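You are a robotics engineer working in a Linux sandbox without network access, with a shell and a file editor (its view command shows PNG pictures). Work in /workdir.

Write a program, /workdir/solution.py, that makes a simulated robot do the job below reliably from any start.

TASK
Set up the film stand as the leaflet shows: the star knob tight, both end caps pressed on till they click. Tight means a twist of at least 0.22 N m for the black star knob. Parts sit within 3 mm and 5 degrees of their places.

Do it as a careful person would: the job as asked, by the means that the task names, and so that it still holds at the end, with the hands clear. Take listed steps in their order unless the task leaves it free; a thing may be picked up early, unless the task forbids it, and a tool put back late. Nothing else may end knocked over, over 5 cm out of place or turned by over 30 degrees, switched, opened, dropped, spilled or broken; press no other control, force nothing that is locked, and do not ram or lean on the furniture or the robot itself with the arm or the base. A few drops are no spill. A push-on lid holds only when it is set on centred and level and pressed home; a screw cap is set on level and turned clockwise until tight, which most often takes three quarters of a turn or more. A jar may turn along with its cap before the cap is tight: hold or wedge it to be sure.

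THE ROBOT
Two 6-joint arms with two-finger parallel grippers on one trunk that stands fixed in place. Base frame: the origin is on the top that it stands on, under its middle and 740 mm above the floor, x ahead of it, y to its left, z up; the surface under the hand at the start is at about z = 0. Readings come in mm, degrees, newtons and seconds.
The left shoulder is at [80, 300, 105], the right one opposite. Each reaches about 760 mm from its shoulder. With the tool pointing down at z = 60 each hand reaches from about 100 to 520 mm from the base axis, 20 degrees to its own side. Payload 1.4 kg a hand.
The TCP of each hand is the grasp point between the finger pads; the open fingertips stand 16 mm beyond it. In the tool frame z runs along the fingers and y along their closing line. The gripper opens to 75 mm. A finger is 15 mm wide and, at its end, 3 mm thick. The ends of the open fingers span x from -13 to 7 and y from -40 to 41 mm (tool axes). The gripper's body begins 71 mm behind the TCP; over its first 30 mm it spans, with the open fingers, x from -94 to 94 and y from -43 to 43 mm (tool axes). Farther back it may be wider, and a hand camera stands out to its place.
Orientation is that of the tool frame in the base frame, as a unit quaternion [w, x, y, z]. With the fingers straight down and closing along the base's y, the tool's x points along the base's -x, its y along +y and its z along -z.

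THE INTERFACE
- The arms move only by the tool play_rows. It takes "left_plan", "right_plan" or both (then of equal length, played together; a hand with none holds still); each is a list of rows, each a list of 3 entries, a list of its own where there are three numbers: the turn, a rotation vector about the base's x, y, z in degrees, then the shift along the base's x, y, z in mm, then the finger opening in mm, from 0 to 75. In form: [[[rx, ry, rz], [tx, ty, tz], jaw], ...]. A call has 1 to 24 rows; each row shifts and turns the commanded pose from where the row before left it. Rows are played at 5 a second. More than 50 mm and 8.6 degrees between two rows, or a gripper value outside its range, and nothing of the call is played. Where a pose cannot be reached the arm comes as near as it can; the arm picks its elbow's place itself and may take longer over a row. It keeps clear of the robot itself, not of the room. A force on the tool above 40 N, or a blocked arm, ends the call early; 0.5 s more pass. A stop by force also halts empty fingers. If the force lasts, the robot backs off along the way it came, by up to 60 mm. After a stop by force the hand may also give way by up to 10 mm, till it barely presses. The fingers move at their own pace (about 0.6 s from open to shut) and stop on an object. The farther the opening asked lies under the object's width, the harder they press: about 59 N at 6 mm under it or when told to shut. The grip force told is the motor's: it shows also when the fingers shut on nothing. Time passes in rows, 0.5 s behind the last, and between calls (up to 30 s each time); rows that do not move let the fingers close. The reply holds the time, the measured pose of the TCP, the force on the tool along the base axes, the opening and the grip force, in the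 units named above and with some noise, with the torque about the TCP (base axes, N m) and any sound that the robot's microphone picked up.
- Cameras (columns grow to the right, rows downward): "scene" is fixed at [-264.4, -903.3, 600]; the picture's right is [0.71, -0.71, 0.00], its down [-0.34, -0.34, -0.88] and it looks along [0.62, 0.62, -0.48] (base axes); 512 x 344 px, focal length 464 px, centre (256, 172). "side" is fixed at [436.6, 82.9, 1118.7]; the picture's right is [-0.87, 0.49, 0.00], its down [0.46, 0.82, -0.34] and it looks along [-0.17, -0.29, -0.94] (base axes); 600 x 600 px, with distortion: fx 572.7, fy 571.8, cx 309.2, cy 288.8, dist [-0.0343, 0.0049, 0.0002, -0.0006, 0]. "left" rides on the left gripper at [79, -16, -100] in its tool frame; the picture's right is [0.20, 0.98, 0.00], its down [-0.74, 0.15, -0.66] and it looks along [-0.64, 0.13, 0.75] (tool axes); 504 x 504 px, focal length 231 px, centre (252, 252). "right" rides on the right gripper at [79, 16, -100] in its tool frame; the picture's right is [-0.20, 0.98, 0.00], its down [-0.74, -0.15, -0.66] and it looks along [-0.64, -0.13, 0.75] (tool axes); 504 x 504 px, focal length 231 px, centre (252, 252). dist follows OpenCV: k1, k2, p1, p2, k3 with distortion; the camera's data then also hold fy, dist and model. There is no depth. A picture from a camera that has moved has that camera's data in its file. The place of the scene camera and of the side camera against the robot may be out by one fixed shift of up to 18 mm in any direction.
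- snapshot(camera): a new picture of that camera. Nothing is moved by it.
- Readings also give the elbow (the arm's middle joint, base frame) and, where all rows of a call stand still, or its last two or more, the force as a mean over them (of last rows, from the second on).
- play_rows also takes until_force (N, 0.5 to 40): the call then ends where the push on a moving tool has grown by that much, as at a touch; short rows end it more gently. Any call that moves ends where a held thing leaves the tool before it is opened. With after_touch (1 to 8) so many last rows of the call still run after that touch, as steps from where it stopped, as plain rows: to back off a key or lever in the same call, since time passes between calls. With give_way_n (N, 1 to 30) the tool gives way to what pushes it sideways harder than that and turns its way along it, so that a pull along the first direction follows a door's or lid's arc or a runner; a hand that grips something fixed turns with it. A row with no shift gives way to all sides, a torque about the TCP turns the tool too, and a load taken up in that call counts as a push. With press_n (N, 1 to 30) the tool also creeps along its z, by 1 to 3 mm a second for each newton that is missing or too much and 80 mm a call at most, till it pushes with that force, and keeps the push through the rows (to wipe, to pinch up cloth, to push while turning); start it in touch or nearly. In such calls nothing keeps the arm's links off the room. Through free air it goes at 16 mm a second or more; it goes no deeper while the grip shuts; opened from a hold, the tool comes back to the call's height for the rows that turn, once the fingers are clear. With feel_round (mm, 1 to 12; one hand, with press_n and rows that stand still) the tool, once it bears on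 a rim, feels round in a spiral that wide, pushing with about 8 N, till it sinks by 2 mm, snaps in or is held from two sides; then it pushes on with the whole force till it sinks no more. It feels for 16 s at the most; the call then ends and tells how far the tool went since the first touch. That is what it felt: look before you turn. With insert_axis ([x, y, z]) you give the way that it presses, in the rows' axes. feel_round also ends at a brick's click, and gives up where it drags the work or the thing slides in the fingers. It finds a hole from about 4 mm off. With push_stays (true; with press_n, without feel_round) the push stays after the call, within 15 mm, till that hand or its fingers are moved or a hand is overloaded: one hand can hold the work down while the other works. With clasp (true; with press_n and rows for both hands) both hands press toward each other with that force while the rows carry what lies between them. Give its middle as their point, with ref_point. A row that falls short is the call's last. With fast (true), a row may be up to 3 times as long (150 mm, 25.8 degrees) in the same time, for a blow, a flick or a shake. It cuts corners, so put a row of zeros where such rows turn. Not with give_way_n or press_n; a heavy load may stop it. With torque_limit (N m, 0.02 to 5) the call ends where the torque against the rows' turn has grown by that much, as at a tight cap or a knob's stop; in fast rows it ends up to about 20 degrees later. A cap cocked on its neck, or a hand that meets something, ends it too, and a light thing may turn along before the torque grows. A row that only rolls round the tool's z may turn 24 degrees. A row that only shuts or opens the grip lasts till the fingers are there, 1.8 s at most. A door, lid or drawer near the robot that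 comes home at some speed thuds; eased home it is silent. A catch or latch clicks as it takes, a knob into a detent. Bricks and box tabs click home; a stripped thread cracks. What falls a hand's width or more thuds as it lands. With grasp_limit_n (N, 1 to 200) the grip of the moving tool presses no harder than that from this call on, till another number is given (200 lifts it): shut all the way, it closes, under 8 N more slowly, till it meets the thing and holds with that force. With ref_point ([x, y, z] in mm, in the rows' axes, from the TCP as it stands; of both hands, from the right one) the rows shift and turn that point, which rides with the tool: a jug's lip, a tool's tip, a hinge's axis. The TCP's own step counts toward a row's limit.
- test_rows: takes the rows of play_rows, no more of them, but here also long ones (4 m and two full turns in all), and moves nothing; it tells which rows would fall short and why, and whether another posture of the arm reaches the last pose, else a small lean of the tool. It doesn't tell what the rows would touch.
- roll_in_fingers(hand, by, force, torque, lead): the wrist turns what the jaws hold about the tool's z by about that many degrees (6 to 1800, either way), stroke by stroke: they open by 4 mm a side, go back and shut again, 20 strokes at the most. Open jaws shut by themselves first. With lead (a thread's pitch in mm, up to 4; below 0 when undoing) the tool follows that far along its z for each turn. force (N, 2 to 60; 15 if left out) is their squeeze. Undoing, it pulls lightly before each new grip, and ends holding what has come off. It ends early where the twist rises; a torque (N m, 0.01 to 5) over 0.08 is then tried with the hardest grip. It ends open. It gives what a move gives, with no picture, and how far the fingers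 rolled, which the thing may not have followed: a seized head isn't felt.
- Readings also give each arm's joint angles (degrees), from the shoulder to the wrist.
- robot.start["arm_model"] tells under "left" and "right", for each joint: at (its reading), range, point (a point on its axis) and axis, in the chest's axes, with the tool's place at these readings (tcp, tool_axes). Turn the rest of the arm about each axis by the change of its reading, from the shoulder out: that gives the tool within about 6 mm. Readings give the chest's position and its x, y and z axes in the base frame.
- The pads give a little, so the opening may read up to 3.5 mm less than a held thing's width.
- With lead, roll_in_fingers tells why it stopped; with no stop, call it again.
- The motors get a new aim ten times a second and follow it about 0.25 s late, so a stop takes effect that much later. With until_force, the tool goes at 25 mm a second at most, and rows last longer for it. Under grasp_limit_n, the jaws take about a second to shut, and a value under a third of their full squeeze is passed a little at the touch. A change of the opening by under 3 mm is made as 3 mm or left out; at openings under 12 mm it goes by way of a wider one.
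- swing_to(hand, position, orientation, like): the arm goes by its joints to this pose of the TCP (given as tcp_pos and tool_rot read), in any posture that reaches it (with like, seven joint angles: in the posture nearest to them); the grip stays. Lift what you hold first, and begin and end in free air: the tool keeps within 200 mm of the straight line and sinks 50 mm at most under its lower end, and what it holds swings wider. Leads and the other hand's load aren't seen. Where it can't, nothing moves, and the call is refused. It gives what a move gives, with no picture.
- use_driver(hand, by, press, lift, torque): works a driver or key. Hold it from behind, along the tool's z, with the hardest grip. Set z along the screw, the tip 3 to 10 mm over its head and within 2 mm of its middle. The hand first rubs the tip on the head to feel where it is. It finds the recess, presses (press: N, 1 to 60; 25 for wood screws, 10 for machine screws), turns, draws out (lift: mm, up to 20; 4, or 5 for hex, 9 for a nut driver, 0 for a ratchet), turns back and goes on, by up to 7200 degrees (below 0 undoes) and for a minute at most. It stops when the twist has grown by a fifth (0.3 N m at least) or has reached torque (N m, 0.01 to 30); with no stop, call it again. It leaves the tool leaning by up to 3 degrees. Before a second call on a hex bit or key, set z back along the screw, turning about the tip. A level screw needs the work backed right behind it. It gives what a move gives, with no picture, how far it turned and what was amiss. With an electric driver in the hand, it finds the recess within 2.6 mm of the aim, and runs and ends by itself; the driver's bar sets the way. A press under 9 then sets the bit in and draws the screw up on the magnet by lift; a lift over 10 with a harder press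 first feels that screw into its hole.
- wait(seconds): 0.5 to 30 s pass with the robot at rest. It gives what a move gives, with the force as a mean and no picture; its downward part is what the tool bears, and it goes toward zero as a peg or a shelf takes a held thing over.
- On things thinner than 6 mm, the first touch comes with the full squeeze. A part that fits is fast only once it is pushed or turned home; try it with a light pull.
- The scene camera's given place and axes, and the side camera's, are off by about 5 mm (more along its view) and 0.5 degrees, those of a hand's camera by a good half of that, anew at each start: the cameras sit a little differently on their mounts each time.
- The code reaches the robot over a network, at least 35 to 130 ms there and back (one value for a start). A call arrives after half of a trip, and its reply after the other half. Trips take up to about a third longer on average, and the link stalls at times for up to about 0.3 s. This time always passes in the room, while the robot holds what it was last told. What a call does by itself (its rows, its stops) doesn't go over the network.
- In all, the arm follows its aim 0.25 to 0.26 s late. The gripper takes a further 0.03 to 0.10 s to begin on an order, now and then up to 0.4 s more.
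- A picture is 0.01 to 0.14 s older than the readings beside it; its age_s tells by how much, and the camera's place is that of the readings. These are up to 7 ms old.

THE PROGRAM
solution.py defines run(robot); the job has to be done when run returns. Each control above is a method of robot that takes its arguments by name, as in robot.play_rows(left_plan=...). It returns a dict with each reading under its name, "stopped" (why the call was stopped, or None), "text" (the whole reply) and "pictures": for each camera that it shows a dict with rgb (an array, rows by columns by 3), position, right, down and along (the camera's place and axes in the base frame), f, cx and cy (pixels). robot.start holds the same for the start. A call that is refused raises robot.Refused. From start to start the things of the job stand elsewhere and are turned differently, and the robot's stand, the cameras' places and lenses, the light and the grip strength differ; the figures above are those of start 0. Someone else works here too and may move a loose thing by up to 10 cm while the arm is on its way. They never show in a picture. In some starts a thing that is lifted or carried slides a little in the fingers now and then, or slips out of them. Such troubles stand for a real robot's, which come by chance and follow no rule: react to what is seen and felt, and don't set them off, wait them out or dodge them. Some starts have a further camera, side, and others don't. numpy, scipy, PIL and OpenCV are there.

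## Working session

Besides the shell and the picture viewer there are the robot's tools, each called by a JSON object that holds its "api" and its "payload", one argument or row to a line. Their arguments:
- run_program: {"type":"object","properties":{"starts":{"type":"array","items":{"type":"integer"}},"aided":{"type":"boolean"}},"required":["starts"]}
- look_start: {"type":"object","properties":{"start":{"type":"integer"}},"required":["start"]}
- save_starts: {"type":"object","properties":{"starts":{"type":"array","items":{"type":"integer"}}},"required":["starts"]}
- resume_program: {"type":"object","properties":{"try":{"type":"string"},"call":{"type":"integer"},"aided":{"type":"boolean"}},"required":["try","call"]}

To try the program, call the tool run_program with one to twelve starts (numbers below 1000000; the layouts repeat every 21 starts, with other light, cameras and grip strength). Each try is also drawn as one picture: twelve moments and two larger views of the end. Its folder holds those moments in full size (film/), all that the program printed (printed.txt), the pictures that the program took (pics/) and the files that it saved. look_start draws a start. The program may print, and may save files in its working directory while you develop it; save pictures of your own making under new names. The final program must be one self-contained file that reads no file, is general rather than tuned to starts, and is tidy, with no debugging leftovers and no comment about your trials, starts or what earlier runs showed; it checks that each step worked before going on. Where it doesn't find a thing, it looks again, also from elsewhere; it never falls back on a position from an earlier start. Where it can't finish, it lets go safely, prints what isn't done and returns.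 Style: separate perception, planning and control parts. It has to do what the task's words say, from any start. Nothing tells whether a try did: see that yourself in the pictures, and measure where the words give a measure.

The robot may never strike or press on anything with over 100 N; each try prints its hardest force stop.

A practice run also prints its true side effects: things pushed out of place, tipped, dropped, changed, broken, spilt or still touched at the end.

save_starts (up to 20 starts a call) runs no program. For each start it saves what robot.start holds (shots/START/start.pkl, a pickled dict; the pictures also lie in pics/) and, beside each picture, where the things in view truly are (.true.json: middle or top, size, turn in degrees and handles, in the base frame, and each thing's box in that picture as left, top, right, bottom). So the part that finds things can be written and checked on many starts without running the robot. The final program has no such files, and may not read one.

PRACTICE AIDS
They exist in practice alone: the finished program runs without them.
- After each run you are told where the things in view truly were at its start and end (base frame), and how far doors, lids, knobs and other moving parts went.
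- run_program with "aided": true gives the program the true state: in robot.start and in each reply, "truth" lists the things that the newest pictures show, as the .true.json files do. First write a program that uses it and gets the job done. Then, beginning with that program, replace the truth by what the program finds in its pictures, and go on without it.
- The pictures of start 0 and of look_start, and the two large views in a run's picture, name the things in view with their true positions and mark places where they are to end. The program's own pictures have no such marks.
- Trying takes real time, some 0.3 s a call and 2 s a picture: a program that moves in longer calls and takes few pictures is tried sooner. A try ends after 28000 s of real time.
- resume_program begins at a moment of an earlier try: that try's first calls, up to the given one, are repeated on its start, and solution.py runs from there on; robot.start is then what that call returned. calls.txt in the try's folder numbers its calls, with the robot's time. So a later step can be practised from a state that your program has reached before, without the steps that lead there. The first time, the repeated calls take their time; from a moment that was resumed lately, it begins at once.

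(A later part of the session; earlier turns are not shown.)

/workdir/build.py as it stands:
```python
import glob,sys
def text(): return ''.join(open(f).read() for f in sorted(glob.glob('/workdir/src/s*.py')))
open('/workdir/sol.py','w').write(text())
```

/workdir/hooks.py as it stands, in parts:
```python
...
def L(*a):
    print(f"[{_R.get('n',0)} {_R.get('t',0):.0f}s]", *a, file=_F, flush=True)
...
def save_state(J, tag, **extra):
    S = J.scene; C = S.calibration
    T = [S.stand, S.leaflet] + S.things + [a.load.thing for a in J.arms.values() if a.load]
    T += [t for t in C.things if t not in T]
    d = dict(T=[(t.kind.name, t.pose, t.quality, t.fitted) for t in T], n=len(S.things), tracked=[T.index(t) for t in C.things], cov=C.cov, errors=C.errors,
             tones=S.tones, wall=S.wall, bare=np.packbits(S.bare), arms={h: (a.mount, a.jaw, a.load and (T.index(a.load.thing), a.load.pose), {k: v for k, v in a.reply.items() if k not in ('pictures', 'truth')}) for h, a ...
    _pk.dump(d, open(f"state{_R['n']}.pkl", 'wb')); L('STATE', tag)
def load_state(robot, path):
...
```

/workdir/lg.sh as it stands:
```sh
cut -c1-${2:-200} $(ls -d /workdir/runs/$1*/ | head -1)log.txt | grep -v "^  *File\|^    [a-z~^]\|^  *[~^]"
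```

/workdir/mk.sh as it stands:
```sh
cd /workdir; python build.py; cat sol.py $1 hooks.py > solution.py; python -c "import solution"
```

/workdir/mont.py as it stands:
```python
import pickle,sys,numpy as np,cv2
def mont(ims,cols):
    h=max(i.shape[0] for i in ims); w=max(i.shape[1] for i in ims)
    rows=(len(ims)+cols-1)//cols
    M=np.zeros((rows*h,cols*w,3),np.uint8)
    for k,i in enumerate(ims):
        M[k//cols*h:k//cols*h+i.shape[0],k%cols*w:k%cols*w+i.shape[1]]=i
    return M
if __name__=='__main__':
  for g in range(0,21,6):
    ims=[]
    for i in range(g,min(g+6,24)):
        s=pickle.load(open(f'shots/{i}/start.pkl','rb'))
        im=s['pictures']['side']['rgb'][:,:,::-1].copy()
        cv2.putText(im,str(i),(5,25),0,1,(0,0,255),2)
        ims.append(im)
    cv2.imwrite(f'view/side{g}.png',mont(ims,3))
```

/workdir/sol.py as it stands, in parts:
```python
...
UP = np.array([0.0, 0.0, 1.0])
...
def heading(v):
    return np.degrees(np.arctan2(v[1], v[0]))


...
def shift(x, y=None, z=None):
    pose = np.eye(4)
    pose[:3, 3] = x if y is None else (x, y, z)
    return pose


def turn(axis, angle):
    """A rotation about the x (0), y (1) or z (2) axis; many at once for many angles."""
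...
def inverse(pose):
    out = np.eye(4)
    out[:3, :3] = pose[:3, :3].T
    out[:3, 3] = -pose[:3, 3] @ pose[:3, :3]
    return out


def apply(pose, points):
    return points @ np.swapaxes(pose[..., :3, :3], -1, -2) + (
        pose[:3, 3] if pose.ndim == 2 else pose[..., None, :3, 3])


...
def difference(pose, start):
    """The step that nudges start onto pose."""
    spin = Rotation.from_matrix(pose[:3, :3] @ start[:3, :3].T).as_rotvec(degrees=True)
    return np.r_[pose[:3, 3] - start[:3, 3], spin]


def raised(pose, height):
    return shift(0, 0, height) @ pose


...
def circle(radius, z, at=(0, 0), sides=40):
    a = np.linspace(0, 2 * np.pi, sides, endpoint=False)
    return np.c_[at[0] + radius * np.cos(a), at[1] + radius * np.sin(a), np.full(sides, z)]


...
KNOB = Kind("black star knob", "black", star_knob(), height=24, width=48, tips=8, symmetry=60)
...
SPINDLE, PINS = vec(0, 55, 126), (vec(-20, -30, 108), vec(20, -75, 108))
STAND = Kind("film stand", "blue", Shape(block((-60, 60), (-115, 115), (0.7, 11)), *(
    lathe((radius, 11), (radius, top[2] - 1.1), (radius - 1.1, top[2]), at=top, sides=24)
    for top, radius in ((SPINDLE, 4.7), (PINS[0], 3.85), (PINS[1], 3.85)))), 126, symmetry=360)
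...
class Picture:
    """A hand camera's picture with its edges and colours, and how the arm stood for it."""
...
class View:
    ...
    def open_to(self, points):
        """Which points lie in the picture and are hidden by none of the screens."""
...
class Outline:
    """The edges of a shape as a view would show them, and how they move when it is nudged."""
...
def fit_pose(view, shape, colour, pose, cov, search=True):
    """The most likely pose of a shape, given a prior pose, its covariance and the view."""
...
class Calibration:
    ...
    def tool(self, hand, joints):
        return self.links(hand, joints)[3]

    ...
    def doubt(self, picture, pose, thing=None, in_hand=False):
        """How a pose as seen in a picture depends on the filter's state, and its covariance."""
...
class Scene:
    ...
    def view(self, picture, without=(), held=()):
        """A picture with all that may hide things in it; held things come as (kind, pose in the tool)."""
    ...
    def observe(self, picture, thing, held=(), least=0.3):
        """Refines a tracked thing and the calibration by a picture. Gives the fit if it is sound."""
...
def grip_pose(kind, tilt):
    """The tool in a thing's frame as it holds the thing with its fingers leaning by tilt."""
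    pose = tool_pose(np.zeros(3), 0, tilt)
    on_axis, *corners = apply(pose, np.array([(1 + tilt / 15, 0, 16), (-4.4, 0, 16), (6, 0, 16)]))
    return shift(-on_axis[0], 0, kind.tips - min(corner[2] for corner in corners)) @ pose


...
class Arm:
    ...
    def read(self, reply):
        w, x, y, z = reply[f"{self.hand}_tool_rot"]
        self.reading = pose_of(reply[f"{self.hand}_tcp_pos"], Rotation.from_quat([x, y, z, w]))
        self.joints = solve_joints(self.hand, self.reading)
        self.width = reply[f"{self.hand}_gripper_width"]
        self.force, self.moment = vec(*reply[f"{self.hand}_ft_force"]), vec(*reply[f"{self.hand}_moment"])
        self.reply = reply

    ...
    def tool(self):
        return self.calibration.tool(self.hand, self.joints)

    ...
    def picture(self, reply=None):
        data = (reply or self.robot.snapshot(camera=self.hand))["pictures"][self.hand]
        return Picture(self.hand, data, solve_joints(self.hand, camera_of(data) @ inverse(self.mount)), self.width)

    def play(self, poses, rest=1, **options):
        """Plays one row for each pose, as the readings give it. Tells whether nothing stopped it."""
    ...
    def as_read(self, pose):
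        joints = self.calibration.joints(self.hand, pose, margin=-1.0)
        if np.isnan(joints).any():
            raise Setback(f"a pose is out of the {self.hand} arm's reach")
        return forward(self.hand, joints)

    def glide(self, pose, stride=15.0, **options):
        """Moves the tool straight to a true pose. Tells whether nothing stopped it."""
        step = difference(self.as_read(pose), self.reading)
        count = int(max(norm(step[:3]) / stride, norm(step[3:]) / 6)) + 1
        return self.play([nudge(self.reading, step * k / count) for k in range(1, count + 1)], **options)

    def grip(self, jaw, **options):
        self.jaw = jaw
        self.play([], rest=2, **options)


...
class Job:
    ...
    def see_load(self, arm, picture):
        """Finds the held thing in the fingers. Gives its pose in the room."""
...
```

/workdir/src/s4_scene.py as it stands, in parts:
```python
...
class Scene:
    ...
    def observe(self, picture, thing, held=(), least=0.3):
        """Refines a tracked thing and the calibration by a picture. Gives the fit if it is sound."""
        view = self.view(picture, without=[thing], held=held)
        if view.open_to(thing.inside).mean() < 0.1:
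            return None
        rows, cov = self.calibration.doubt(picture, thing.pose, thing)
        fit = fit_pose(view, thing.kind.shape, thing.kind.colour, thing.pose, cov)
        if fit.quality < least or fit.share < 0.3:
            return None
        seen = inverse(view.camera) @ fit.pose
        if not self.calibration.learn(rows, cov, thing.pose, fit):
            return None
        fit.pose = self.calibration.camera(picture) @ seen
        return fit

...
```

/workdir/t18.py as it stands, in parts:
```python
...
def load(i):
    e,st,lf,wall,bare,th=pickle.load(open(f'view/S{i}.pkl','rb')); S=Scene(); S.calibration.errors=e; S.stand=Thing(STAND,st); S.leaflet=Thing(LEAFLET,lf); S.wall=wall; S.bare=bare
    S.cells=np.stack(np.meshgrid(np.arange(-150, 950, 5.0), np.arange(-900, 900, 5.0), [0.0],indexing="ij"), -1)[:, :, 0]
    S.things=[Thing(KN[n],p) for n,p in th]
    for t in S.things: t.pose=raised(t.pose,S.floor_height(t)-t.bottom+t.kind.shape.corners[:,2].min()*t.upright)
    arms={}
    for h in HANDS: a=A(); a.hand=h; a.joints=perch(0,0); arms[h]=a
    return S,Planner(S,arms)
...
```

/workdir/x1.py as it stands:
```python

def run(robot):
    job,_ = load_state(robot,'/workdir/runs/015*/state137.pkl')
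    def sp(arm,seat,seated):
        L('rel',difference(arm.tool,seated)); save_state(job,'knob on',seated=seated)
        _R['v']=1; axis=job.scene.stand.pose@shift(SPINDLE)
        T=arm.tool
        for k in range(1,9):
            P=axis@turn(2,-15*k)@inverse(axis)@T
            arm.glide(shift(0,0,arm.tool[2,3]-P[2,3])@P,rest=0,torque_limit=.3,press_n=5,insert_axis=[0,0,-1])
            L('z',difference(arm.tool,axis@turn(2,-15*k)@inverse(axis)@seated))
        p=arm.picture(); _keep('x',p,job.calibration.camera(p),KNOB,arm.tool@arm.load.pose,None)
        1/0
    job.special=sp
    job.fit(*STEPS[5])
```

View /workdir/view/a.png

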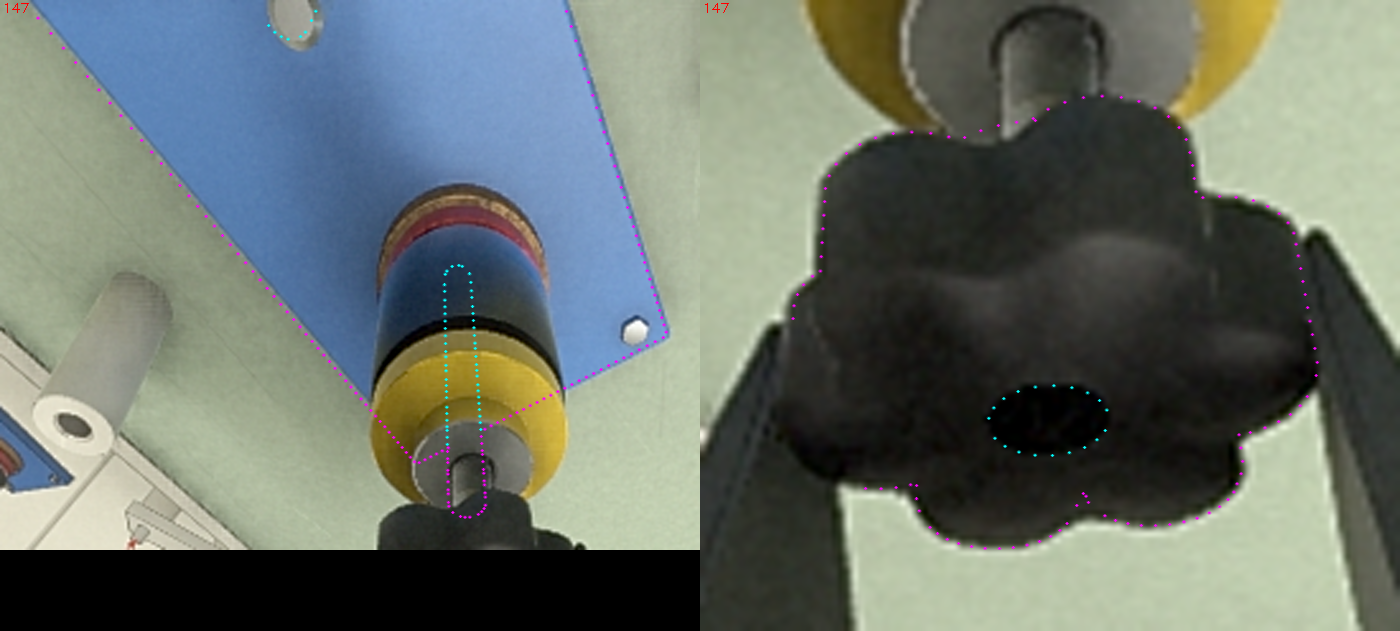

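```bash
cd /workdir; cat > off.py <<'E'
# offline helpers with hooks: load states and pictures
import build, sys, glob, pickle, io
src=open('/workdir/sol.py').read()+open('/workdir/hooks.py').read()
exec(compile(src,'sol+hooks','exec'),globals())
_F=sys.stdout
from mont import mont
class Fake: start=None; Refused=Exception
def state(run,n): return load_state(Fake(),f'/workdir/runs/{run}*/state{n}.pkl')
def pics(run): return pickle.load(open(glob.glob(f'/workdir/runs/{run}*/pics.pkl')[0],'rb'))
def pic(run,n):
    d=next(d for d in pics(run) if d['n']==n)
    return Picture(d['hand'],dict(rgb=cv2.imdecode(d['jpg'],1),f=d['f'],cx=d['c'][0]+.5,cy=d['c'][1]+.5),d['joints'],d['jaw'])
def draw(view,items,pad=14,size=600,whole=False):
    os_=[Outline(view,s,p,most=300) for s,p in items]; px=np.vstack([o.pixels for o in os_])
    if len(px)==0 or whole: lo,hi=np.zeros(2,int),np.array([503,503])
    else: lo=np.maximum(px.min(0)-pad,0).astype(int); hi=np.minimum(px.max(0)+pad,503).astype(int)
    k=size/max(hi-lo)
    c=cv2.resize((255*(view.picture.rgb[lo[1]:hi[1],lo[0]:hi[0],::-1]/255.)**.75).astype(np.uint8),None,fx=k,fy=k,interpolation=cv2.INTER_CUBIC)
    for o in os_:
        for p,ou in zip(o.pixels,o.outer): cv2.circle(c,tuple((((p-lo+.5)*k-.5)*16).astype(int).tolist()),14,(255,0,255) if ou else (255,255,0),-1,cv2.LINE_AA,4)
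    return c
E
cat > t21.py <<'E'
from off import *
J,_=state('017',144); S=J.scene; p=pic('017',147); a=J.arms['right']
v=S.view(p,without=[S.stand],held=[(KNOB,a.load.pose)])
print('open',v.open_to(S.stand.inside).mean())
rows,cov=S.calibration.doubt(p,S.stand.pose,S.stand); print(np.sqrt(np.diag(cov)))
f=fit_pose(v,STAND.shape,'blue',S.stand.pose,cov); st=difference(f.pose,S.stand.pose); print(f.support,f.tint,f.share,f.count,st,st@np.linalg.inv(cov)@st)
cv2.imwrite('view/a.png',mont([draw(v,[(STAND.shape,f.pose)],whole=True,size=750),draw(v,[(STAND.shape,f.pose)]+[(t.kind.shape,t.pose) for t in S.things if t.fitted],size=750)],2))
E
python -W ignore t21.py
```

```text
open 0.3548387096774194
[0.48 0.41 0.29 0.18 0.2  0.18]
0.9538461538461539 0.9661017060279846 0.2765957446808511 65 [-1.25  1.05 -0.02  0.2   0.23  0.07] 16.662618077733256
```

View /workdir/view/a.png

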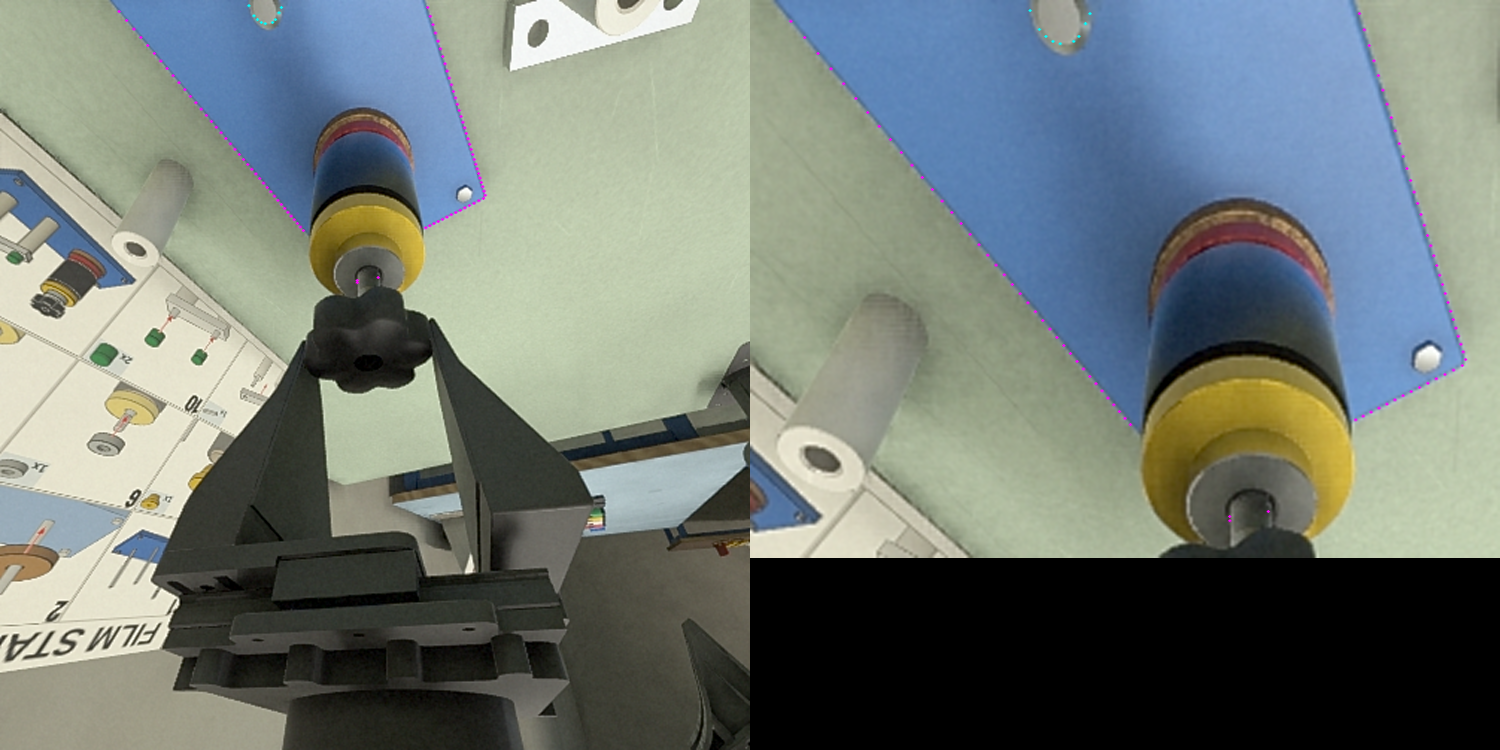

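```bash
cd /workdir; sed -i 's/if fit.quality < least or fit.share < 0.3:/if fit.quality < least or fit.count < 25:/' src/s4_scene.py
sed -i "s#015\*/state137.pkl#015*/state137.pkl#" x1.py; bash mk.sh x1.py
```

```text
(no output)
```

{"api": "resume_program", "payload": {
  "try": "015_start0",
  "call": 137
}}

```text
start 0: the program ran to its end; ended at 264 s after 25 calls; force stops 0; side effects: film knob is still touched; picture: runs/018_start0/film.png
truly, at the start (base frame, mm): cork brake disc middle [344.0, 16.0, 5.0], turned -126.0 degrees; red core plug middle [520.0, 46.0, 15.0], turned 92.0 degrees; black film roll middle [454.0, -71.0, 30.0], turned 80.0 degrees; yellow core plug middle [146.0, -27.0, 15.0], turned 171.0 degrees; steel pressure ring middle [390.0, 150.0, 5.0], turned -4.0 degrees; white guide roller middle [481.0, -252.0, 38.0], turned 125.0 degrees; white guide roller middle [253.0, -227.0, 38.0], turned -173.0 degrees; tie bar middle [238.0, -198.0, 5.0], turned 162.0 degrees; black star knob middle [371.0, -678.0, 12.0], turned -105.0 degrees; green end cap middle [250.0, -327.0, 8.0], turned -105.0 degrees; green end cap middle [266.0, -587.0, 8.0], turned 151.0 degrees; roller holder middle [420.0, -485.0, 20.0], turned -90.0 degrees; leaflet middle [634.0, -231.0, 133.0], turned -97.0 degrees
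truly, at the end (base frame, mm): cork brake disc middle [370.0, -200.0, 17.0], turned -168.0 degrees; red core plug middle [369.0, -201.0, 37.0], turned 86.0 degrees; black film roll middle [370.0, -200.0, 62.0], turned 62.0 degrees; yellow core plug middle [370.0, -200.0, 87.0], turned 103.0 degrees; steel pressure ring middle [370.0, -200.0, 107.0], turned -51.0 degrees; white guide roller middle [481.0, -252.0, 38.0], turned 125.0 degrees; white guide roller middle [253.0, -227.0, 38.0], turned -173.0 degrees; tie bar middle [238.0, -198.0, 5.0], turned 162.0 degrees; black star knob middle [370.0, -200.0, 132.0], turned -78.0 degrees; green end cap middle [250.0, -327.0, 8.0], turned -105.0 degrees; green end cap middle [266.0, -587.0, 8.0], turned 151.0 degrees; leaflet middle [634.0, -231.0, 133.0], turned -97.0 degrees; roller holder middle [420.0, -485.0, 20.0], turned -90.0 degrees
ile "solution.py", line 1520, in f
    r = old(self, *a, **k); after(self, r, *a, **k); return r
  File "solution.py", line 1462, in fit
    self.special(arm, seat, seated)
    ~~~~~~~~~~~~^^^^^^^^^^^^^^^^^^^
  File "solution.py", line 1493, in sp
    1/0
    ~^~
ZeroDivisionError: division by zero
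```

```bash
cd /workdir; bash lg.sh 018 260 | tail -32
```

```text
[142 238s]    r 4 [  1.7  -2.1 -14.7] {'until_force': 12} [366.9, -683.7, 30.5] F [-0.6, 1.3, 0.7] M [0.0, 0.01, 0.02] w 64.8 []
[143 239s] grip 0.0 46.9 [-2.9  2.5 -1.3]
[144 241s] STATE taken black star knob
[147 248s] obs film stand q0.95 sh0.27 [ 371.8 -253.7   -0.1] [ 372.8 -254.3   -0.1]
[147 248s] load q0.76 sh0.84 shift [-2.5 -0.5 -1.7  0.1 -0.7 -0. ] at [  0.39  54.88 137.79]
[149 249s] obs film stand q0.97 sh0.27 [ 372.  -254.1   -0.1] [ 372.8 -254.3   -0.1]
[149 249s] load q0.71 sh0.83 shift [-0.2 -0.1  0.2  0.1 -0.3  0. ] at [ -0.65  55.15 132.89]
[152 253s]    r 5 [-0.5  0.4 -7.6] {'until_force': 8} [371.7, -200.8, 149.7] F [-0.2, 0.2, -0.3] M [-0.02, 0.02, -0.02] w 46.9 ["stopped in row 4 (right hand): the force on the tool changed by as much as was asked; the commanded pose now lies on the row's line
[153 254s]    r 4 [ -0.2   0.8 -12.4] {'until_force': 8} [371.0, -200.6, 149.4] F [-2.5, -1.8, -1.3] M [0.01, 0.0, -0.02] w 46.9 ["stopped in row 2 (right hand): the force on the tool changed by as much as was asked; the commanded pose now lies on the row's li
[153 254s] rel [-0.62 -0.64 12.13  0.08  0.21  0.16]
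[153 254s] STATE knob on
[154 255s]    r 3 [-0.8  0.3  0.1] {'torque_limit': 0.3, 'press_n': 5, 'insert_axis': [0, 0, -1]} [370.2, -199.1, 149.4] F [0.6, 0.5, 8.8] M [0.05, 0.03, 0.03] w 46.9 []
[154 255s] z [-0.81  0.75 12.03  0.47  0.03  0.88]
[155 256s]    r 3 [-0.6 -0.7  0. ] {'torque_limit': 0.3, 'press_n': 5, 'insert_axis': [0, 0, -1]} [372.5, -198.5, 145.4] F [2.4, 1.0, -0.3] M [0.04, -0.25, 0.06] w 46.9 []
[155 256s] z [2.08 1.13 7.96 0.17 0.2  0.28]
[156 257s]    r 3 [-3.5 -0.7  0. ] {'torque_limit': 0.3, 'press_n': 5, 'insert_axis': [0, 0, -1]} [371.7, -198.7, 144.9] F [2.8, 1.4, 6.0] M [-0.13, 0.23, 0.04] w 46.9 []
[156 257s] z [ 1.79  0.56  7.34  0.4  -0.82  0.23]
[157 259s]    r 3 [-3.   0.2 -0.1] {'torque_limit': 0.3, 'press_n': 5, 'insert_axis': [0, 0, -1]} [371.6, -199.0, 144.5] F [-1.5, 1.3, 3.4] M [-0.25, -0.33, 0.03] w 46.9 []
[157 259s] z [ 2.04 -0.22  6.95  0.29 -0.57  0.11]
[158 260s]    r 3 [-3.   1.3 -0.1] {'torque_limit': 0.3, 'press_n': 5, 'insert_axis': [0, 0, -1]} [370.9, -198.4, 144.3] F [-0.7, 0.5, 2.7] M [-0.45, 0.09, 0.02] w 46.9 []
[158 260s] z [ 1.55 -0.2   6.76  0.17 -0.71 -0.05]
[159 261s]    r 3 [-2.2  1.5 -0.1] {'torque_limit': 0.3, 'press_n': 5, 'insert_axis': [0, 0, -1]} [370.4, -198.9, 144.0] F [-0.5, 4.5, 2.6] M [-1.08, 0.27, 0.07] w 46.9 []
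[159 261s] z [ 1.08 -1.29  6.51  0.19 -0.66  0.59]
[160 262s]    r 3 [-1.4  2.7 -0.1] {'torque_limit': 0.3, 'press_n': 5, 'insert_axis': [0, 0, -1]} [369.5, -198.3, 143.4] F [2.8, 1.2, 6.7] M [-1.01, 0.52, 0.09] w 47.0 []
[160 262s] z [ 0.07 -1.29  5.99  0.35 -0.62  0.01]
[161 264s]    r 3 [ 0.   2.8 -0.1] {'torque_limit': 0.3, 'press_n': 5, 'insert_axis': [0, 0, -1]} [368.7, -196.7, 143.3] F [4.2, 0.4, 6.1] M [-0.87, 0.82, 0.02] w 47.0 []
[161 264s] z [-1.01 -0.25  5.98  0.78 -0.54  0.18]
[162 264s] Traceback (most recent call last):
    1/0
ZeroDivisionError: division by zero

[162 264s] real 21.11310911178589
```

```bash
cd /workdir; cat > x1.py <<'E'

def run(robot):
    job,ex = load_state(robot,'/workdir/runs/018*/state153.pkl'); seated=ex['seated']
    arm=job.arms['right']; S=job.scene; _R['v']=1
    def look():
        p=arm.picture(); st=S.observe(p,S.stand,held=[(KNOB,arm.load.pose)]); f=job.see_load(arm,p)
        L('rel',apply(inverse(st.pose),f.pose[:3,3]) if st else None, 'truth',[ (t.get('name'),t) for t in _R.get('truth',[]) if 'knob' in str(t)])
    look()
    arm.play([],rest=8,press_n=6,insert_axis=[0,0,-1]); look()
    axis=S.stand.pose@shift(SPINDLE); T=arm.tool
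    for k in range(1,7):
        P=axis@turn(2,-5*k)@inverse(axis)@T
        arm.glide(shift(0,0,arm.tool[2,3]-P[2,3])@P,rest=0,torque_limit=.3,press_n=5,insert_axis=[0,0,-1]); L('z',difference(arm.tool,axis@turn(2,-5*k)@inverse(axis)@seated))
        if k%2==0: look()
    save_state(job,'x',seated=seated)
E
bash mk.sh x1.py
```

```text
(no output)
```

{"api": "resume_program", "payload": {
  "try": "018_start0",
  "call": 153,
  "aided": true
}}

```text
start 0: the program ran to its end; ended at 262 s after 12 calls; force stops 0; side effects: film knob is still touched; picture: runs/019_start0/film.png
truly, at the start (base frame, mm): cork brake disc middle [344.0, 16.0, 5.0], turned -126.0 degrees; red core plug middle [520.0, 46.0, 15.0], turned 92.0 degrees; black film roll middle [454.0, -71.0, 30.0], turned 80.0 degrees; yellow core plug middle [146.0, -27.0, 15.0], turned 171.0 degrees; steel pressure ring middle [390.0, 150.0, 5.0], turned -4.0 degrees; white guide roller middle [481.0, -252.0, 38.0], turned 125.0 degrees; white guide roller middle [253.0, -227.0, 38.0], turned -173.0 degrees; tie bar middle [238.0, -198.0, 5.0], turned 162.0 degrees; black star knob middle [371.0, -678.0, 12.0], turned -105.0 degrees; green end cap middle [250.0, -327.0, 8.0], turned -105.0 degrees; green end cap middle [266.0, -587.0, 8.0], turned 151.0 degrees; roller holder middle [420.0, -485.0, 20.0], turned -90.0 degrees; leaflet middle [634.0, -231.0, 133.0], turned -97.0 degrees
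truly, at the end (base frame, mm): cork brake disc middle [370.0, -200.0, 17.0], turned -168.0 degrees; red core plug middle [369.0, -201.0, 37.0], turned 86.0 degrees; black film roll middle [370.0, -200.0, 62.0], turned 62.0 degrees; yellow core plug middle [370.0, -200.0, 87.0], turned 103.0 degrees; steel pressure ring middle [370.0, -200.0, 107.0], turned -51.0 degrees; white guide roller middle [481.0, -252.0, 38.0], turned 125.0 degrees; white guide roller middle [253.0, -227.0, 38.0], turned -173.0 degrees; tie bar middle [238.0, -198.0, 5.0], turned 162.0 degrees; black star knob middle [370.0, -201.0, 135.0], turned 12.0 degrees; green end cap middle [250.0, -327.0, 8.0], turned -105.0 degrees; green end cap middle [266.0, -587.0, 8.0], turned 151.0 degrees; leaflet middle [634.0, -231.0, 133.0], turned -97.0 degrees; roller holder middle [420.0, -485.0, 20.0], turned -90.0 degrees
```

```bash
cd /workdir; bash lg.sh 019 420 | sed "s/{'torque_limit.*-1\]}//"
```

```text
[154 0s] obs film stand q0.96 sh0.28 [ 372.1 -254.    -0.3] [ 372.8 -254.3   -0.1]
[154 0s] load q0.69 sh0.83 shift [ 0.  -0.  -0.1  0.1 -0.1 -0. ] at [ -0.82  54.15 124.33]
[154 0s] rel [ -0.94  53.7  124.56] truth [('black star knob', {'name': 'black star knob', 'centre': [368.0, -203.0, 138.0], 'size': [48.0, 42.0, 24.0], 'yaw': 42.0, 'tilt': 0, 'foot_top_z': [126.0, 150.0]})]
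[155 256s]    r 8 [0. 0. 0.] {'press_n': 6, 'insert_axis': [0, 0, -1]} [370.8, -200.8, 149.0] F [1.4, -0.5, 11.7] M [0.02, 0.04, -0.03] w 46.9 []
[156 256s] obs film stand q0.97 sh0.30 [ 371.9 -254.3   -0.4] [ 372.7 -254.2   -0.1]
[156 256s] load q0.72 sh0.83 shift [ 0.1  0.  -0.2  0.1 -0.1 -0.1] at [ -0.78  53.9  124.1 ]
[156 256s] rel [ -0.8   53.6  124.47] truth [('black star knob', {'name': 'black star knob', 'centre': [368.0, -203.0, 138.0], 'size': [48.0, 42.0, 24.0], 'yaw': 42.0, 'tilt': 0, 'foot_top_z': [126.0, 150.0]})]
[157 258s]    r 1 [-0.3  0.1  0. ]  [370.4, -199.5, 149.2] F [2.0, 0.4, 8.6] M [0.07, 0.0, 0.03] w 46.9 []
[157 258s] z [-0.94  0.43 11.78  0.22  0.16  0.76]
[158 258s]    r 1 [-0.2 -1.1  0. ]  [370.3, -199.8, 149.4] F [1.0, 0.5, 7.5] M [0.03, 0.03, 0.07] w 46.9 []
[158 258s] z [-0.81  0.13 11.92  0.29 -0.2  -0.03]
[159 258s] obs film stand q0.94 sh0.35 [ 372.3 -254.7   -0.3] [ 372.7 -254.3   -0.1]
[159 258s] load q0.71 sh0.82 shift [ 0.2 -0.  -0.3  0.  -0.1 -0.2] at [ -0.77  54.31 124.26]
[159 258s] rel [ -0.65  54.43 124.57] truth [('black star knob', {'name': 'black star knob', 'centre': [368.0, -202.0, 138.0], 'size': [48.0, 42.0, 24.0], 'yaw': 32.0, 'tilt': 0, 'foot_top_z': [126.0, 150.0]})]
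[160 259s]    r 1 [-0.3 -0.7 -0. ]  [370.6, -200.4, 149.1] F [0.7, 0.7, 8.7] M [0.03, 0.05, 0.04] w 46.9 []
[160 259s] z [-0.3  -0.5  11.64  0.34  0.2   0.36]
[161 260s]    r 1 [-0.9  0.1  0. ]  [370.0, -199.3, 149.3] F [-2.8, -0.5, 3.5] M [0.04, -0.01, 0.05] w 46.9 []
[161 260s] z [-0.69  0.52 11.78  0.45 -0.11  0.13]
[162 260s] obs film stand q0.87 sh0.42 [ 372.5 -254.4   -0.4] [ 372.7 -254.3   -0.2]
[162 260s] load q0.77 sh0.83 shift [ 0.2  0.  -0.3  0.  -0.  -0.1] at [ -0.81  55.16 124.48]
[162 260s] rel [ -0.98  54.98 124.91] truth [('black star knob', {'name': 'black star knob', 'centre': [368.0, -202.0, 138.0], 'size': [48.0, 42.0, 24.0], 'yaw': 22.0, 'tilt': 0, 'foot_top_z': [126.0, 150.0]})]
[163 261s]    r 1 [-0.5 -0.9  0. ]  [370.3, -200.4, 149.2] F [-1.8, -0.3, 5.4] M [0.03, 0.02, 0.0] w 46.9 []
[163 261s] z [-0.19 -0.64 11.69  0.49 -0.02  0.18]
[164 262s]    r 1 [-1.1  0.4  0. ]  [371.7, -198.6, 147.2] F [1.2, 0.5, 0.6] M [0.03, 0.01, 0.02] w 46.9 []
[164 262s] z [ 1.42  1.05  9.59  0.33 -0.62 -0.16]
[165 262s] obs film stand q0.91 sh0.45 [ 372.6 -254.7   -0.3] [ 372.7 -254.3   -0.2]
[165 262s] load q0.74 sh0.83 shift [ 0.2  0.  -0.3  0.1 -0.  -0.1] at [  1.21  55.61 122.32]
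[165 262s] rel [  0.96  55.72 122.63] truth [('black star knob', {'name': 'black star knob', 'centre': [370.0, -201.0, 135.0], 'size': [48.0, 42.0, 24.0], 'yaw': 12.0, 'tilt': 1, 'foot_top_z': [123.0, 148.0]})]
[165 262s] STATE x
[165 262s] real 7.737092018127441
```

```bash
cd /workdir; cat > x1.py <<'E'

def run(robot):
    job,ex = load_state(robot,'/workdir/runs/018*/state153.pkl'); seated=ex['seated']
    arm=job.arms['right']; S=job.scene; _R['v']=1
    def look():
        p=arm.picture(); st=S.observe(p,S.stand,held=[(KNOB,arm.load.pose)]); f=job.see_load(arm,p)
        L('rel',apply(inverse(st.pose),f.pose[:3,3]) if st else None, 'truth',[ (t['centre'],t['yaw'],t['tilt']) for t in _R.get('truth',[]) if 'knob' in str(t)])
    arm.play([],rest=2,press_n=6,insert_axis=[0,0,-1],feel_round=5); L(arm.reply['text'][:900]); look()
    L('z',difference(arm.tool,seated))
    save_state(job,'x',seated=seated)
    axis=S.stand.pose@shift(SPINDLE)
    for s in range(3):
        T=arm.tool; axis=shift((T@arm.load.pose)[:3,3])
        ok=arm.play([arm.as_read(axis@turn(2,-7.5*k)@inverse(axis)@T) for k in range(1,17)],torque_limit=.3,press_n=4,insert_axis=[0,0,-1]); look()
        arm.grip(66); z=arm.tool[2,3]-T[2,3]
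        arm.play([arm.as_read(raised(axis@turn(2,-7.5*k)@inverse(axis)@T,z)) for k in range(15,-1,-1)]); 
        arm.grip(0); look()
    save_state(job,'x',seated=seated)
E
bash mk.sh x1.py
```

```text
(no output)
```

{"api": "resume_program", "payload": {
  "try": "018_start0",
  "call": 153,
  "aided": true
}}

```text
start 0: the program ran to its end; ended at 308 s after 20 calls; force stops 0; side effects: film knob is still touched; picture: runs/020_start0/film.png
truly, at the start (base frame, mm): cork brake disc middle [344.0, 16.0, 5.0], turned -126.0 degrees; red core plug middle [520.0, 46.0, 15.0], turned 92.0 degrees; black film roll middle [454.0, -71.0, 30.0], turned 80.0 degrees; yellow core plug middle [146.0, -27.0, 15.0], turned 171.0 degrees; steel pressure ring middle [390.0, 150.0, 5.0], turned -4.0 degrees; white guide roller middle [481.0, -252.0, 38.0], turned 125.0 degrees; white guide roller middle [253.0, -227.0, 38.0], turned -173.0 degrees; tie bar middle [238.0, -198.0, 5.0], turned 162.0 degrees; black star knob middle [371.0, -678.0, 12.0], turned -105.0 degrees; green end cap middle [250.0, -327.0, 8.0], turned -105.0 degrees; green end cap middle [266.0, -587.0, 8.0], turned 151.0 degrees; roller holder middle [420.0, -485.0, 20.0], turned -90.0 degrees; leaflet middle [634.0, -231.0, 133.0], turned -97.0 degrees
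truly, at the end (base frame, mm): cork brake disc middle [370.0, -200.0, 17.0], turned -168.0 degrees; red core plug middle [369.0, -201.0, 37.0], turned 86.0 degrees; black film roll middle [370.0, -200.0, 62.0], turned 62.0 degrees; yellow core plug middle [370.0, -200.0, 87.0], turned 103.0 degrees; steel pressure ring middle [370.0, -200.0, 107.0], turned -51.0 degrees; white guide roller middle [481.0, -252.0, 38.0], turned 125.0 degrees; white guide roller middle [253.0, -227.0, 38.0], turned -173.0 degrees; tie bar middle [238.0, -198.0, 5.0], turned 162.0 degrees; black star knob middle [370.0, -200.0, 131.0], turned 46.0 degrees; green end cap middle [250.0, -327.0, 8.0], turned -105.0 degrees; green end cap middle [266.0, -587.0, 8.0], turned 151.0 degrees; leaflet middle [634.0, -231.0, 133.0], turned -97.0 degrees; roller holder middle [420.0, -485.0, 20.0], turned -90.0 degrees
```

```bash
cd /workdir; bash lg.sh 020 620 | sed "s/{'torque_limit.*-1\]}//" | grep -v "^left_\|^right_\|obs film\|load q"
```

```text
[154 272s]    r 2 [0. 0. 0.] {'press_n': 6, 'insert_axis': [0, 0, -1], 'feel_round': 5} [374.3, -199.9, 144.6] F [-5.2, -0.2, 2.5] M [0.02, -0.05, 0.01] w 46.9 ['the right tool went since the first touch: [2.8, 2.6, -4.3]']
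[154 272s] time_s: 271.6
right joints allow a turn about the tool's z of: [180.0, -60.0]
the right tool went since the first touch: [2.8, 2.6, -4.3]
chest position: [0.1, -0.0, 104.9]
chest axes: [[1.0, 0.0, 0.0001], [0.0, 1.0, 0.0], [-0.0001, 0.0, 1.
[155 272s] rel [  0.84  56.79 119.97] truth [([371.0, -200.0, 134.0], 42.0, 3)]
[155 272s] z [ 2.56  0.13  7.71  1.19  2.65 -0.16]
[155 272s] STATE x
[156 276s]    r 17 [-4.3  2.8  0.4]  [371.1, -198.0, 144.2] F [0.2, -0.6, 10.4] M [0.31, 0.18, 0.04] w 46.8 []
[157 276s] rel [  0.31  55.   119.58] truth [([370.0, -200.0, 132.0], -78.0, 0)]
[158 278s]    r 2 [0. 0. 0.] {} [378.8, -199.8, 142.4] F [-0.1, 0.5, 1.8] M [0.01, 0.03, 0.03] w 65.8 []
[158 278s] grip 66 65.8 [-0.1  0.5  1.8]
[159 282s]    r 17 [-4.5 -0.1 -0.3] {} [376.5, -200.6, 141.3] F [-2.7, -0.2, -1.2] M [0.0, -0.02, -0.05] w 65.8 []
[160 283s]    r 2 [0. 0. 0.] {} [372.0, -200.1, 141.3] F [-5.6, -1.6, 0.0] M [0.04, -0.24, 0.01] w 47.6 []
[160 283s] grip 0 47.6 [-5.6 -1.6  0. ]
[161 283s] rel [  0.09  56.34 119.95] truth [([370.0, -200.0, 132.0], -79.0, 0)]
[162 288s]    r 17 [-5.1  3.   0.6]  [369.2, -197.1, 140.4] F [-0.6, 2.3, 5.1] M [-0.74, 0.88, 0.06] w 47.5 []
[163 288s] rel [  1.73  53.37 119.34] truth [([370.0, -200.0, 132.0], 163.0, 0)]
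[164 290s]    r 2 [0. 0. 0.] {} [369.0, -196.6, 140.9] F [-0.3, 0.6, -0.6] M [0.01, -0.03, 0.04] w 66.5 []
[164 290s] grip 66 66.5 [-0.3  0.6 -0.6]
[165 294s]    r 17 [ 3.  -3.5 -0.6] {} [374.7, -201.6, 137.9] F [1.6, 0.1, -0.1] M [-0.02, -0.01, 0.03] w 66.5 []
[166 296s]    r 2 [0. 0. 0.] {} [370.9, -201.3, 137.7] F [1.1, 0.0, 1.5] M [0.01, 0.0, -0.01] w 47.6 []
[166 296s] grip 0 47.6 [1.1 0.  1.5]
[167 296s] rel [ -0.97  54.66 119.39] truth [([370.0, -200.0, 132.0], 163.0, 0)]
[168 300s]    r 17 [-5.6  2.8  0.7]  [368.2, -196.4, 137.5] F [2.4, 3.0, 9.7] M [-0.78, 0.84, 0.04] w 47.5 []
[169 300s] rel [  2.32  53.16 118.04] truth [([370.0, -200.0, 131.0], 45.0, 0)]
[170 302s]    r 2 [0. 0. 0.] {} [368.2, -195.6, 138.1] F [0.8, 0.6, 0.1] M [-0.01, -0.02, 0.01] w 65.7 []
[170 302s] grip 66 65.7 [0.8 0.6 0.1]
[171 306s]    r 17 [ 2.7 -5.7 -0.7] {} [371.3, -204.2, 134.2] F [-2.8, -0.7, -1.2] M [0.01, -0.01, -0.02] w 65.7 []
[172 308s]    r 2 [0. 0. 0.] {} [369.7, -204.2, 134.3] F [-6.0, 0.1, -0.2] M [-0.03, -0.92, 0.01] w 46.8 []
[172 308s] grip 0 46.8 [-6.   0.1 -0.2]
[173 308s] rel [ -1.01  54.89 117.59] truth [([370.0, -200.0, 131.0], 46.0, 0)]
[173 308s] STATE x
[173 308s] real 34.765657901763916
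```

```bash
cd /workdir
cat > x1.py <<'E'

def run(robot):
    job,ex = load_state(robot,'/workdir/runs/020*/state173.pkl'); seated=ex['seated']
    arm=job.arms['right']; S=job.scene
    def look():
        p=arm.picture(); st=S.observe(p,S.stand,held=[(KNOB,arm.load.pose)])
        L('truth',[ (t['centre'],t['yaw'],t['tilt']) for t in _R.get('truth',[]) if 'knob' in str(t)])
    yaw=heading((arm.tool@inverse(grip_pose(KNOB,16)))[:,0]); z=118.5
    axis=(S.stand.pose@shift(SPINDLE))[:3,3]*(1,1,0)
    def at(a,z): return shift(axis+UP*z)@turn(2,yaw-a)@grip_pose(KNOB,16)
    arm.grip(64); arm.glide(at(0,z))
    for s in range(18):
        arm.grip(0); T=arm.tool
        opt={}
        if s%2:
            opt=dict(give_way_n=3)
            rows=[[[0,0,-7.5],[0,0,0],0]]*16
            arm.read(robot.play_rows(right_plan=rows,ref_point=(shift(axis+UP*z)[:3,3]-T[:3,3]).tolist(),torque_limit=.15,**opt)); ok=not arm.reply['stopped']
        else:
            ok=arm.play([arm.as_read(at(7.5*k,z)) for k in range(1,17)],torque_limit=.15)
        L('stroke',s,difference(arm.tool,at(120,z)),arm.reply['stopped'])
        if not ok: break
        z-=.5; arm.grip(64)
        arm.play([arm.as_read(at(7.5*k,z)) for k in range(15,-1,-1)])
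        if s%3==2: look()
    save_state(job,'x',seated=seated); look(); _R['v']=1
    a=yaw-heading((arm.tool@inverse(grip_pose(KNOB,16)))[:,0]); L('a',a)
    for k in range(12):
        T=arm.tool; A=shift(axis)
        arm.play([arm.as_read(A@turn(2,-3)@inverse(A)@T)],rest=3)
        L('a',yaw-heading((arm.tool@inverse(grip_pose(KNOB,16)))[:,0]))
        if abs(arm.moment[2])>.4: break
    look()
E
bash mk.sh x1.py
```

```text
(no output)
```

{"api": "resume_program", "payload": {
  "try": "020_start0",
  "call": 173,
  "aided": true
}}

```text
start 0: the program ran to its end; ended at 430 s after 45 calls; force stops 0; side effects: none; picture: runs/021_start0/film.png
truly, at the start (base frame, mm): cork brake disc middle [344.0, 16.0, 5.0], turned -126.0 degrees; red core plug middle [520.0, 46.0, 15.0], turned 92.0 degrees; black film roll middle [454.0, -71.0, 30.0], turned 80.0 degrees; yellow core plug middle [146.0, -27.0, 15.0], turned 171.0 degrees; steel pressure ring middle [390.0, 150.0, 5.0], turned -4.0 degrees; white guide roller middle [481.0, -252.0, 38.0], turned 125.0 degrees; white guide roller middle [253.0, -227.0, 38.0], turned -173.0 degrees; tie bar middle [238.0, -198.0, 5.0], turned 162.0 degrees; black star knob middle [371.0, -678.0, 12.0], turned -105.0 degrees; green end cap middle [250.0, -327.0, 8.0], turned -105.0 degrees; green end cap middle [266.0, -587.0, 8.0], turned 151.0 degrees; roller holder middle [420.0, -485.0, 20.0], turned -90.0 degrees; leaflet middle [634.0, -231.0, 133.0], turned -97.0 degrees
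truly, at the end (base frame, mm): cork brake disc middle [370.0, -200.0, 17.0], turned -168.0 degrees; red core plug middle [369.0, -201.0, 37.0], turned 86.0 degrees; black film roll middle [370.0, -200.0, 62.0], turned 62.0 degrees; yellow core plug middle [370.0, -200.0, 87.0], turned 103.0 degrees; steel pressure ring middle [370.0, -200.0, 107.0], turned -51.0 degrees; white guide roller middle [481.0, -252.0, 38.0], turned 125.0 degrees; white guide roller middle [253.0, -227.0, 38.0], turned -173.0 degrees; tie bar middle [238.0, -198.0, 5.0], turned 162.0 degrees; black star knob middle [370.0, -200.0, 127.0], turned -53.0 degrees; green end cap middle [250.0, -327.0, 8.0], turned -105.0 degrees; green end cap middle [266.0, -587.0, 8.0], turned 151.0 degrees; leaflet middle [634.0, -231.0, 133.0], turned -97.0 degrees; roller holder middle [420.0, -485.0, 20.0], turned -90.0 degrees
+= 1; _R['t'] = r.get('time_s', _R.get('t', 0))
           ~~~~~~~~~~~~^^
Refused: row 1 steps farther than a row can; nothing moved
```

```bash
cd /workdir; bash lg.sh 021 330 | sed "s/'ref_point': [^]]*\]//" | grep -v "^left_\|^right_\|obs film\|load q\|grip 64\|r 2 \["
```

```text
[176 313s] grip 0 46.2 [4.4 0.7 3.7]
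[177 318s]    r 17 [-2.   3.2 -0.1] {'torque_limit': 0.15} [369.3, -195.6, 143.6] F [-4.7, -3.5, -0.4] M [0.56, -0.54, 0.06] w 46.2 []
[177 318s] stroke 0 [ 0.1   0.59 -0.67  0.05  0.84  0.36] None
[180 325s] grip 0 45.9 [4.8 0.8 3.4]
[181 330s]    r 16 [0 0 0] {, 'torque_limit': 0.15, 'give_way_n': 3} [369.5, -195.5, 144.6] F [-6.4, -3.7, 0.6] M [0.56, -0.43, 0.03] w 45.4 []
[181 330s] stroke 1 [0.28 0.7  0.87 0.41 1.55 0.2 ] None
[184 337s] grip 0 45.4 [ 0.  -0.1  0.9]
[185 343s]    r 17 [-2.1  3.7 -0.6] {'torque_limit': 0.15} [369.1, -196.3, 143.2] F [-2.0, 2.2, -0.2] M [-0.21, -0.09, 0.03] w 40.6 []
[185 343s] stroke 2 [-0.09 -0.09 -0.08  0.31  0.61  0.56] None
[188 348s] truth [([370.0, -200.0, 130.0], 68.0, 0)]
[189 350s] grip 0 40.7 [3.4 0.7 2. ]
[190 354s]    r 16 [0 0 0] {, 'torque_limit': 0.15, 'give_way_n': 3} [369.2, -194.8, 142.5] F [-5.4, -5.3, 0.7] M [0.83, -0.61, 0.09] w 40.6 []
[190 354s] stroke 3 [ 0.05  1.33 -0.3  -0.43  0.6  -0.68] None
[193 361s] grip 0 40.7 [-4.3 -0.9  0.3]
[194 366s]    r 17 [-2.7  3.3  0.1] {'torque_limit': 0.15} [369.3, -196.0, 141.5] F [-4.7, -2.1, -0.6] M [0.26, -0.31, 0.03] w 40.6 []
[194 366s] stroke 4 [ 0.15  0.21 -0.8   0.39  0.68  0.3 ] None
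[197 373s] grip 0 40.6 [-4.1 -0.9 -0.4]
[198 377s]    r 16 [0 0 0] {, 'torque_limit': 0.15, 'give_way_n': 3} [368.8, -195.0, 142.6] F [-2.9, -1.2, -0.4] M [0.18, 0.16, 0.09] w 40.6 []
[198 377s] stroke 5 [-0.36  1.15  0.77 -0.3   0.35  0.34] None
[201 382s] truth [([370.0, -200.0, 129.0], 68.0, 0)]
[202 384s] grip 0 40.7 [2.8 1.4 3.2]
[203 391s]    r 17 [-2.8  3.5 -0.4] {'torque_limit': 0.15} [369.5, -195.6, 141.1] F [-6.1, -4.4, 0.0] M [0.7, -0.99, 0.1] w 40.6 []
[203 391s] stroke 6 [ 0.37  0.6  -0.23  0.13  0.68  0.39] None
[206 398s] grip 0 40.6 [-3.2 -0.6 -0.2]
[207 404s]    r 16 [0 0 0] {, 'torque_limit': 0.15, 'give_way_n': 3} [369.9, -197.6, 140.4] F [2.0, 0.4, 0.3] M [-0.1, -0.1, 0.01] w 40.6 []
[207 404s] stroke 7 [ 0.8  -1.4  -0.49 -0.5  -0.3   0.62] None
[210 411s] grip 0 40.7 [-1.3  0.1 -0.5]
[211 415s]    r 17 [-2.4  3.1 -1. ] {'torque_limit': 0.15} [369.7, -197.0, 140.6] F [-6.1, -2.4, 0.3] M [0.38, -0.92, 0.07] w 40.7 []
[211 415s] stroke 8 [ 0.59 -0.78  0.24  0.3   0.2   0.3 ] None
[214 420s] truth [([370.0, -200.0, 127.0], 69.0, 0)]
[215 422s] grip 0 40.7 [-5.2 -0.2  0.3]
[216 427s]    r 16 [0 0 0] {, 'torque_limit': 0.15, 'give_way_n': 3} [368.9, -194.9, 138.7] F [-8.7, -4.9, -1.4] M [0.74, -1.39, 0.07] w 40.7 []
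[216 427s] stroke 9 [-0.19  1.23 -1.1  -0.8   1.13 -0.83] None
[217 430s] Traceback (most recent call last):
Refused: row 1 steps farther than a row can; nothing moved

[217 430s] real 64.78313899040222
```

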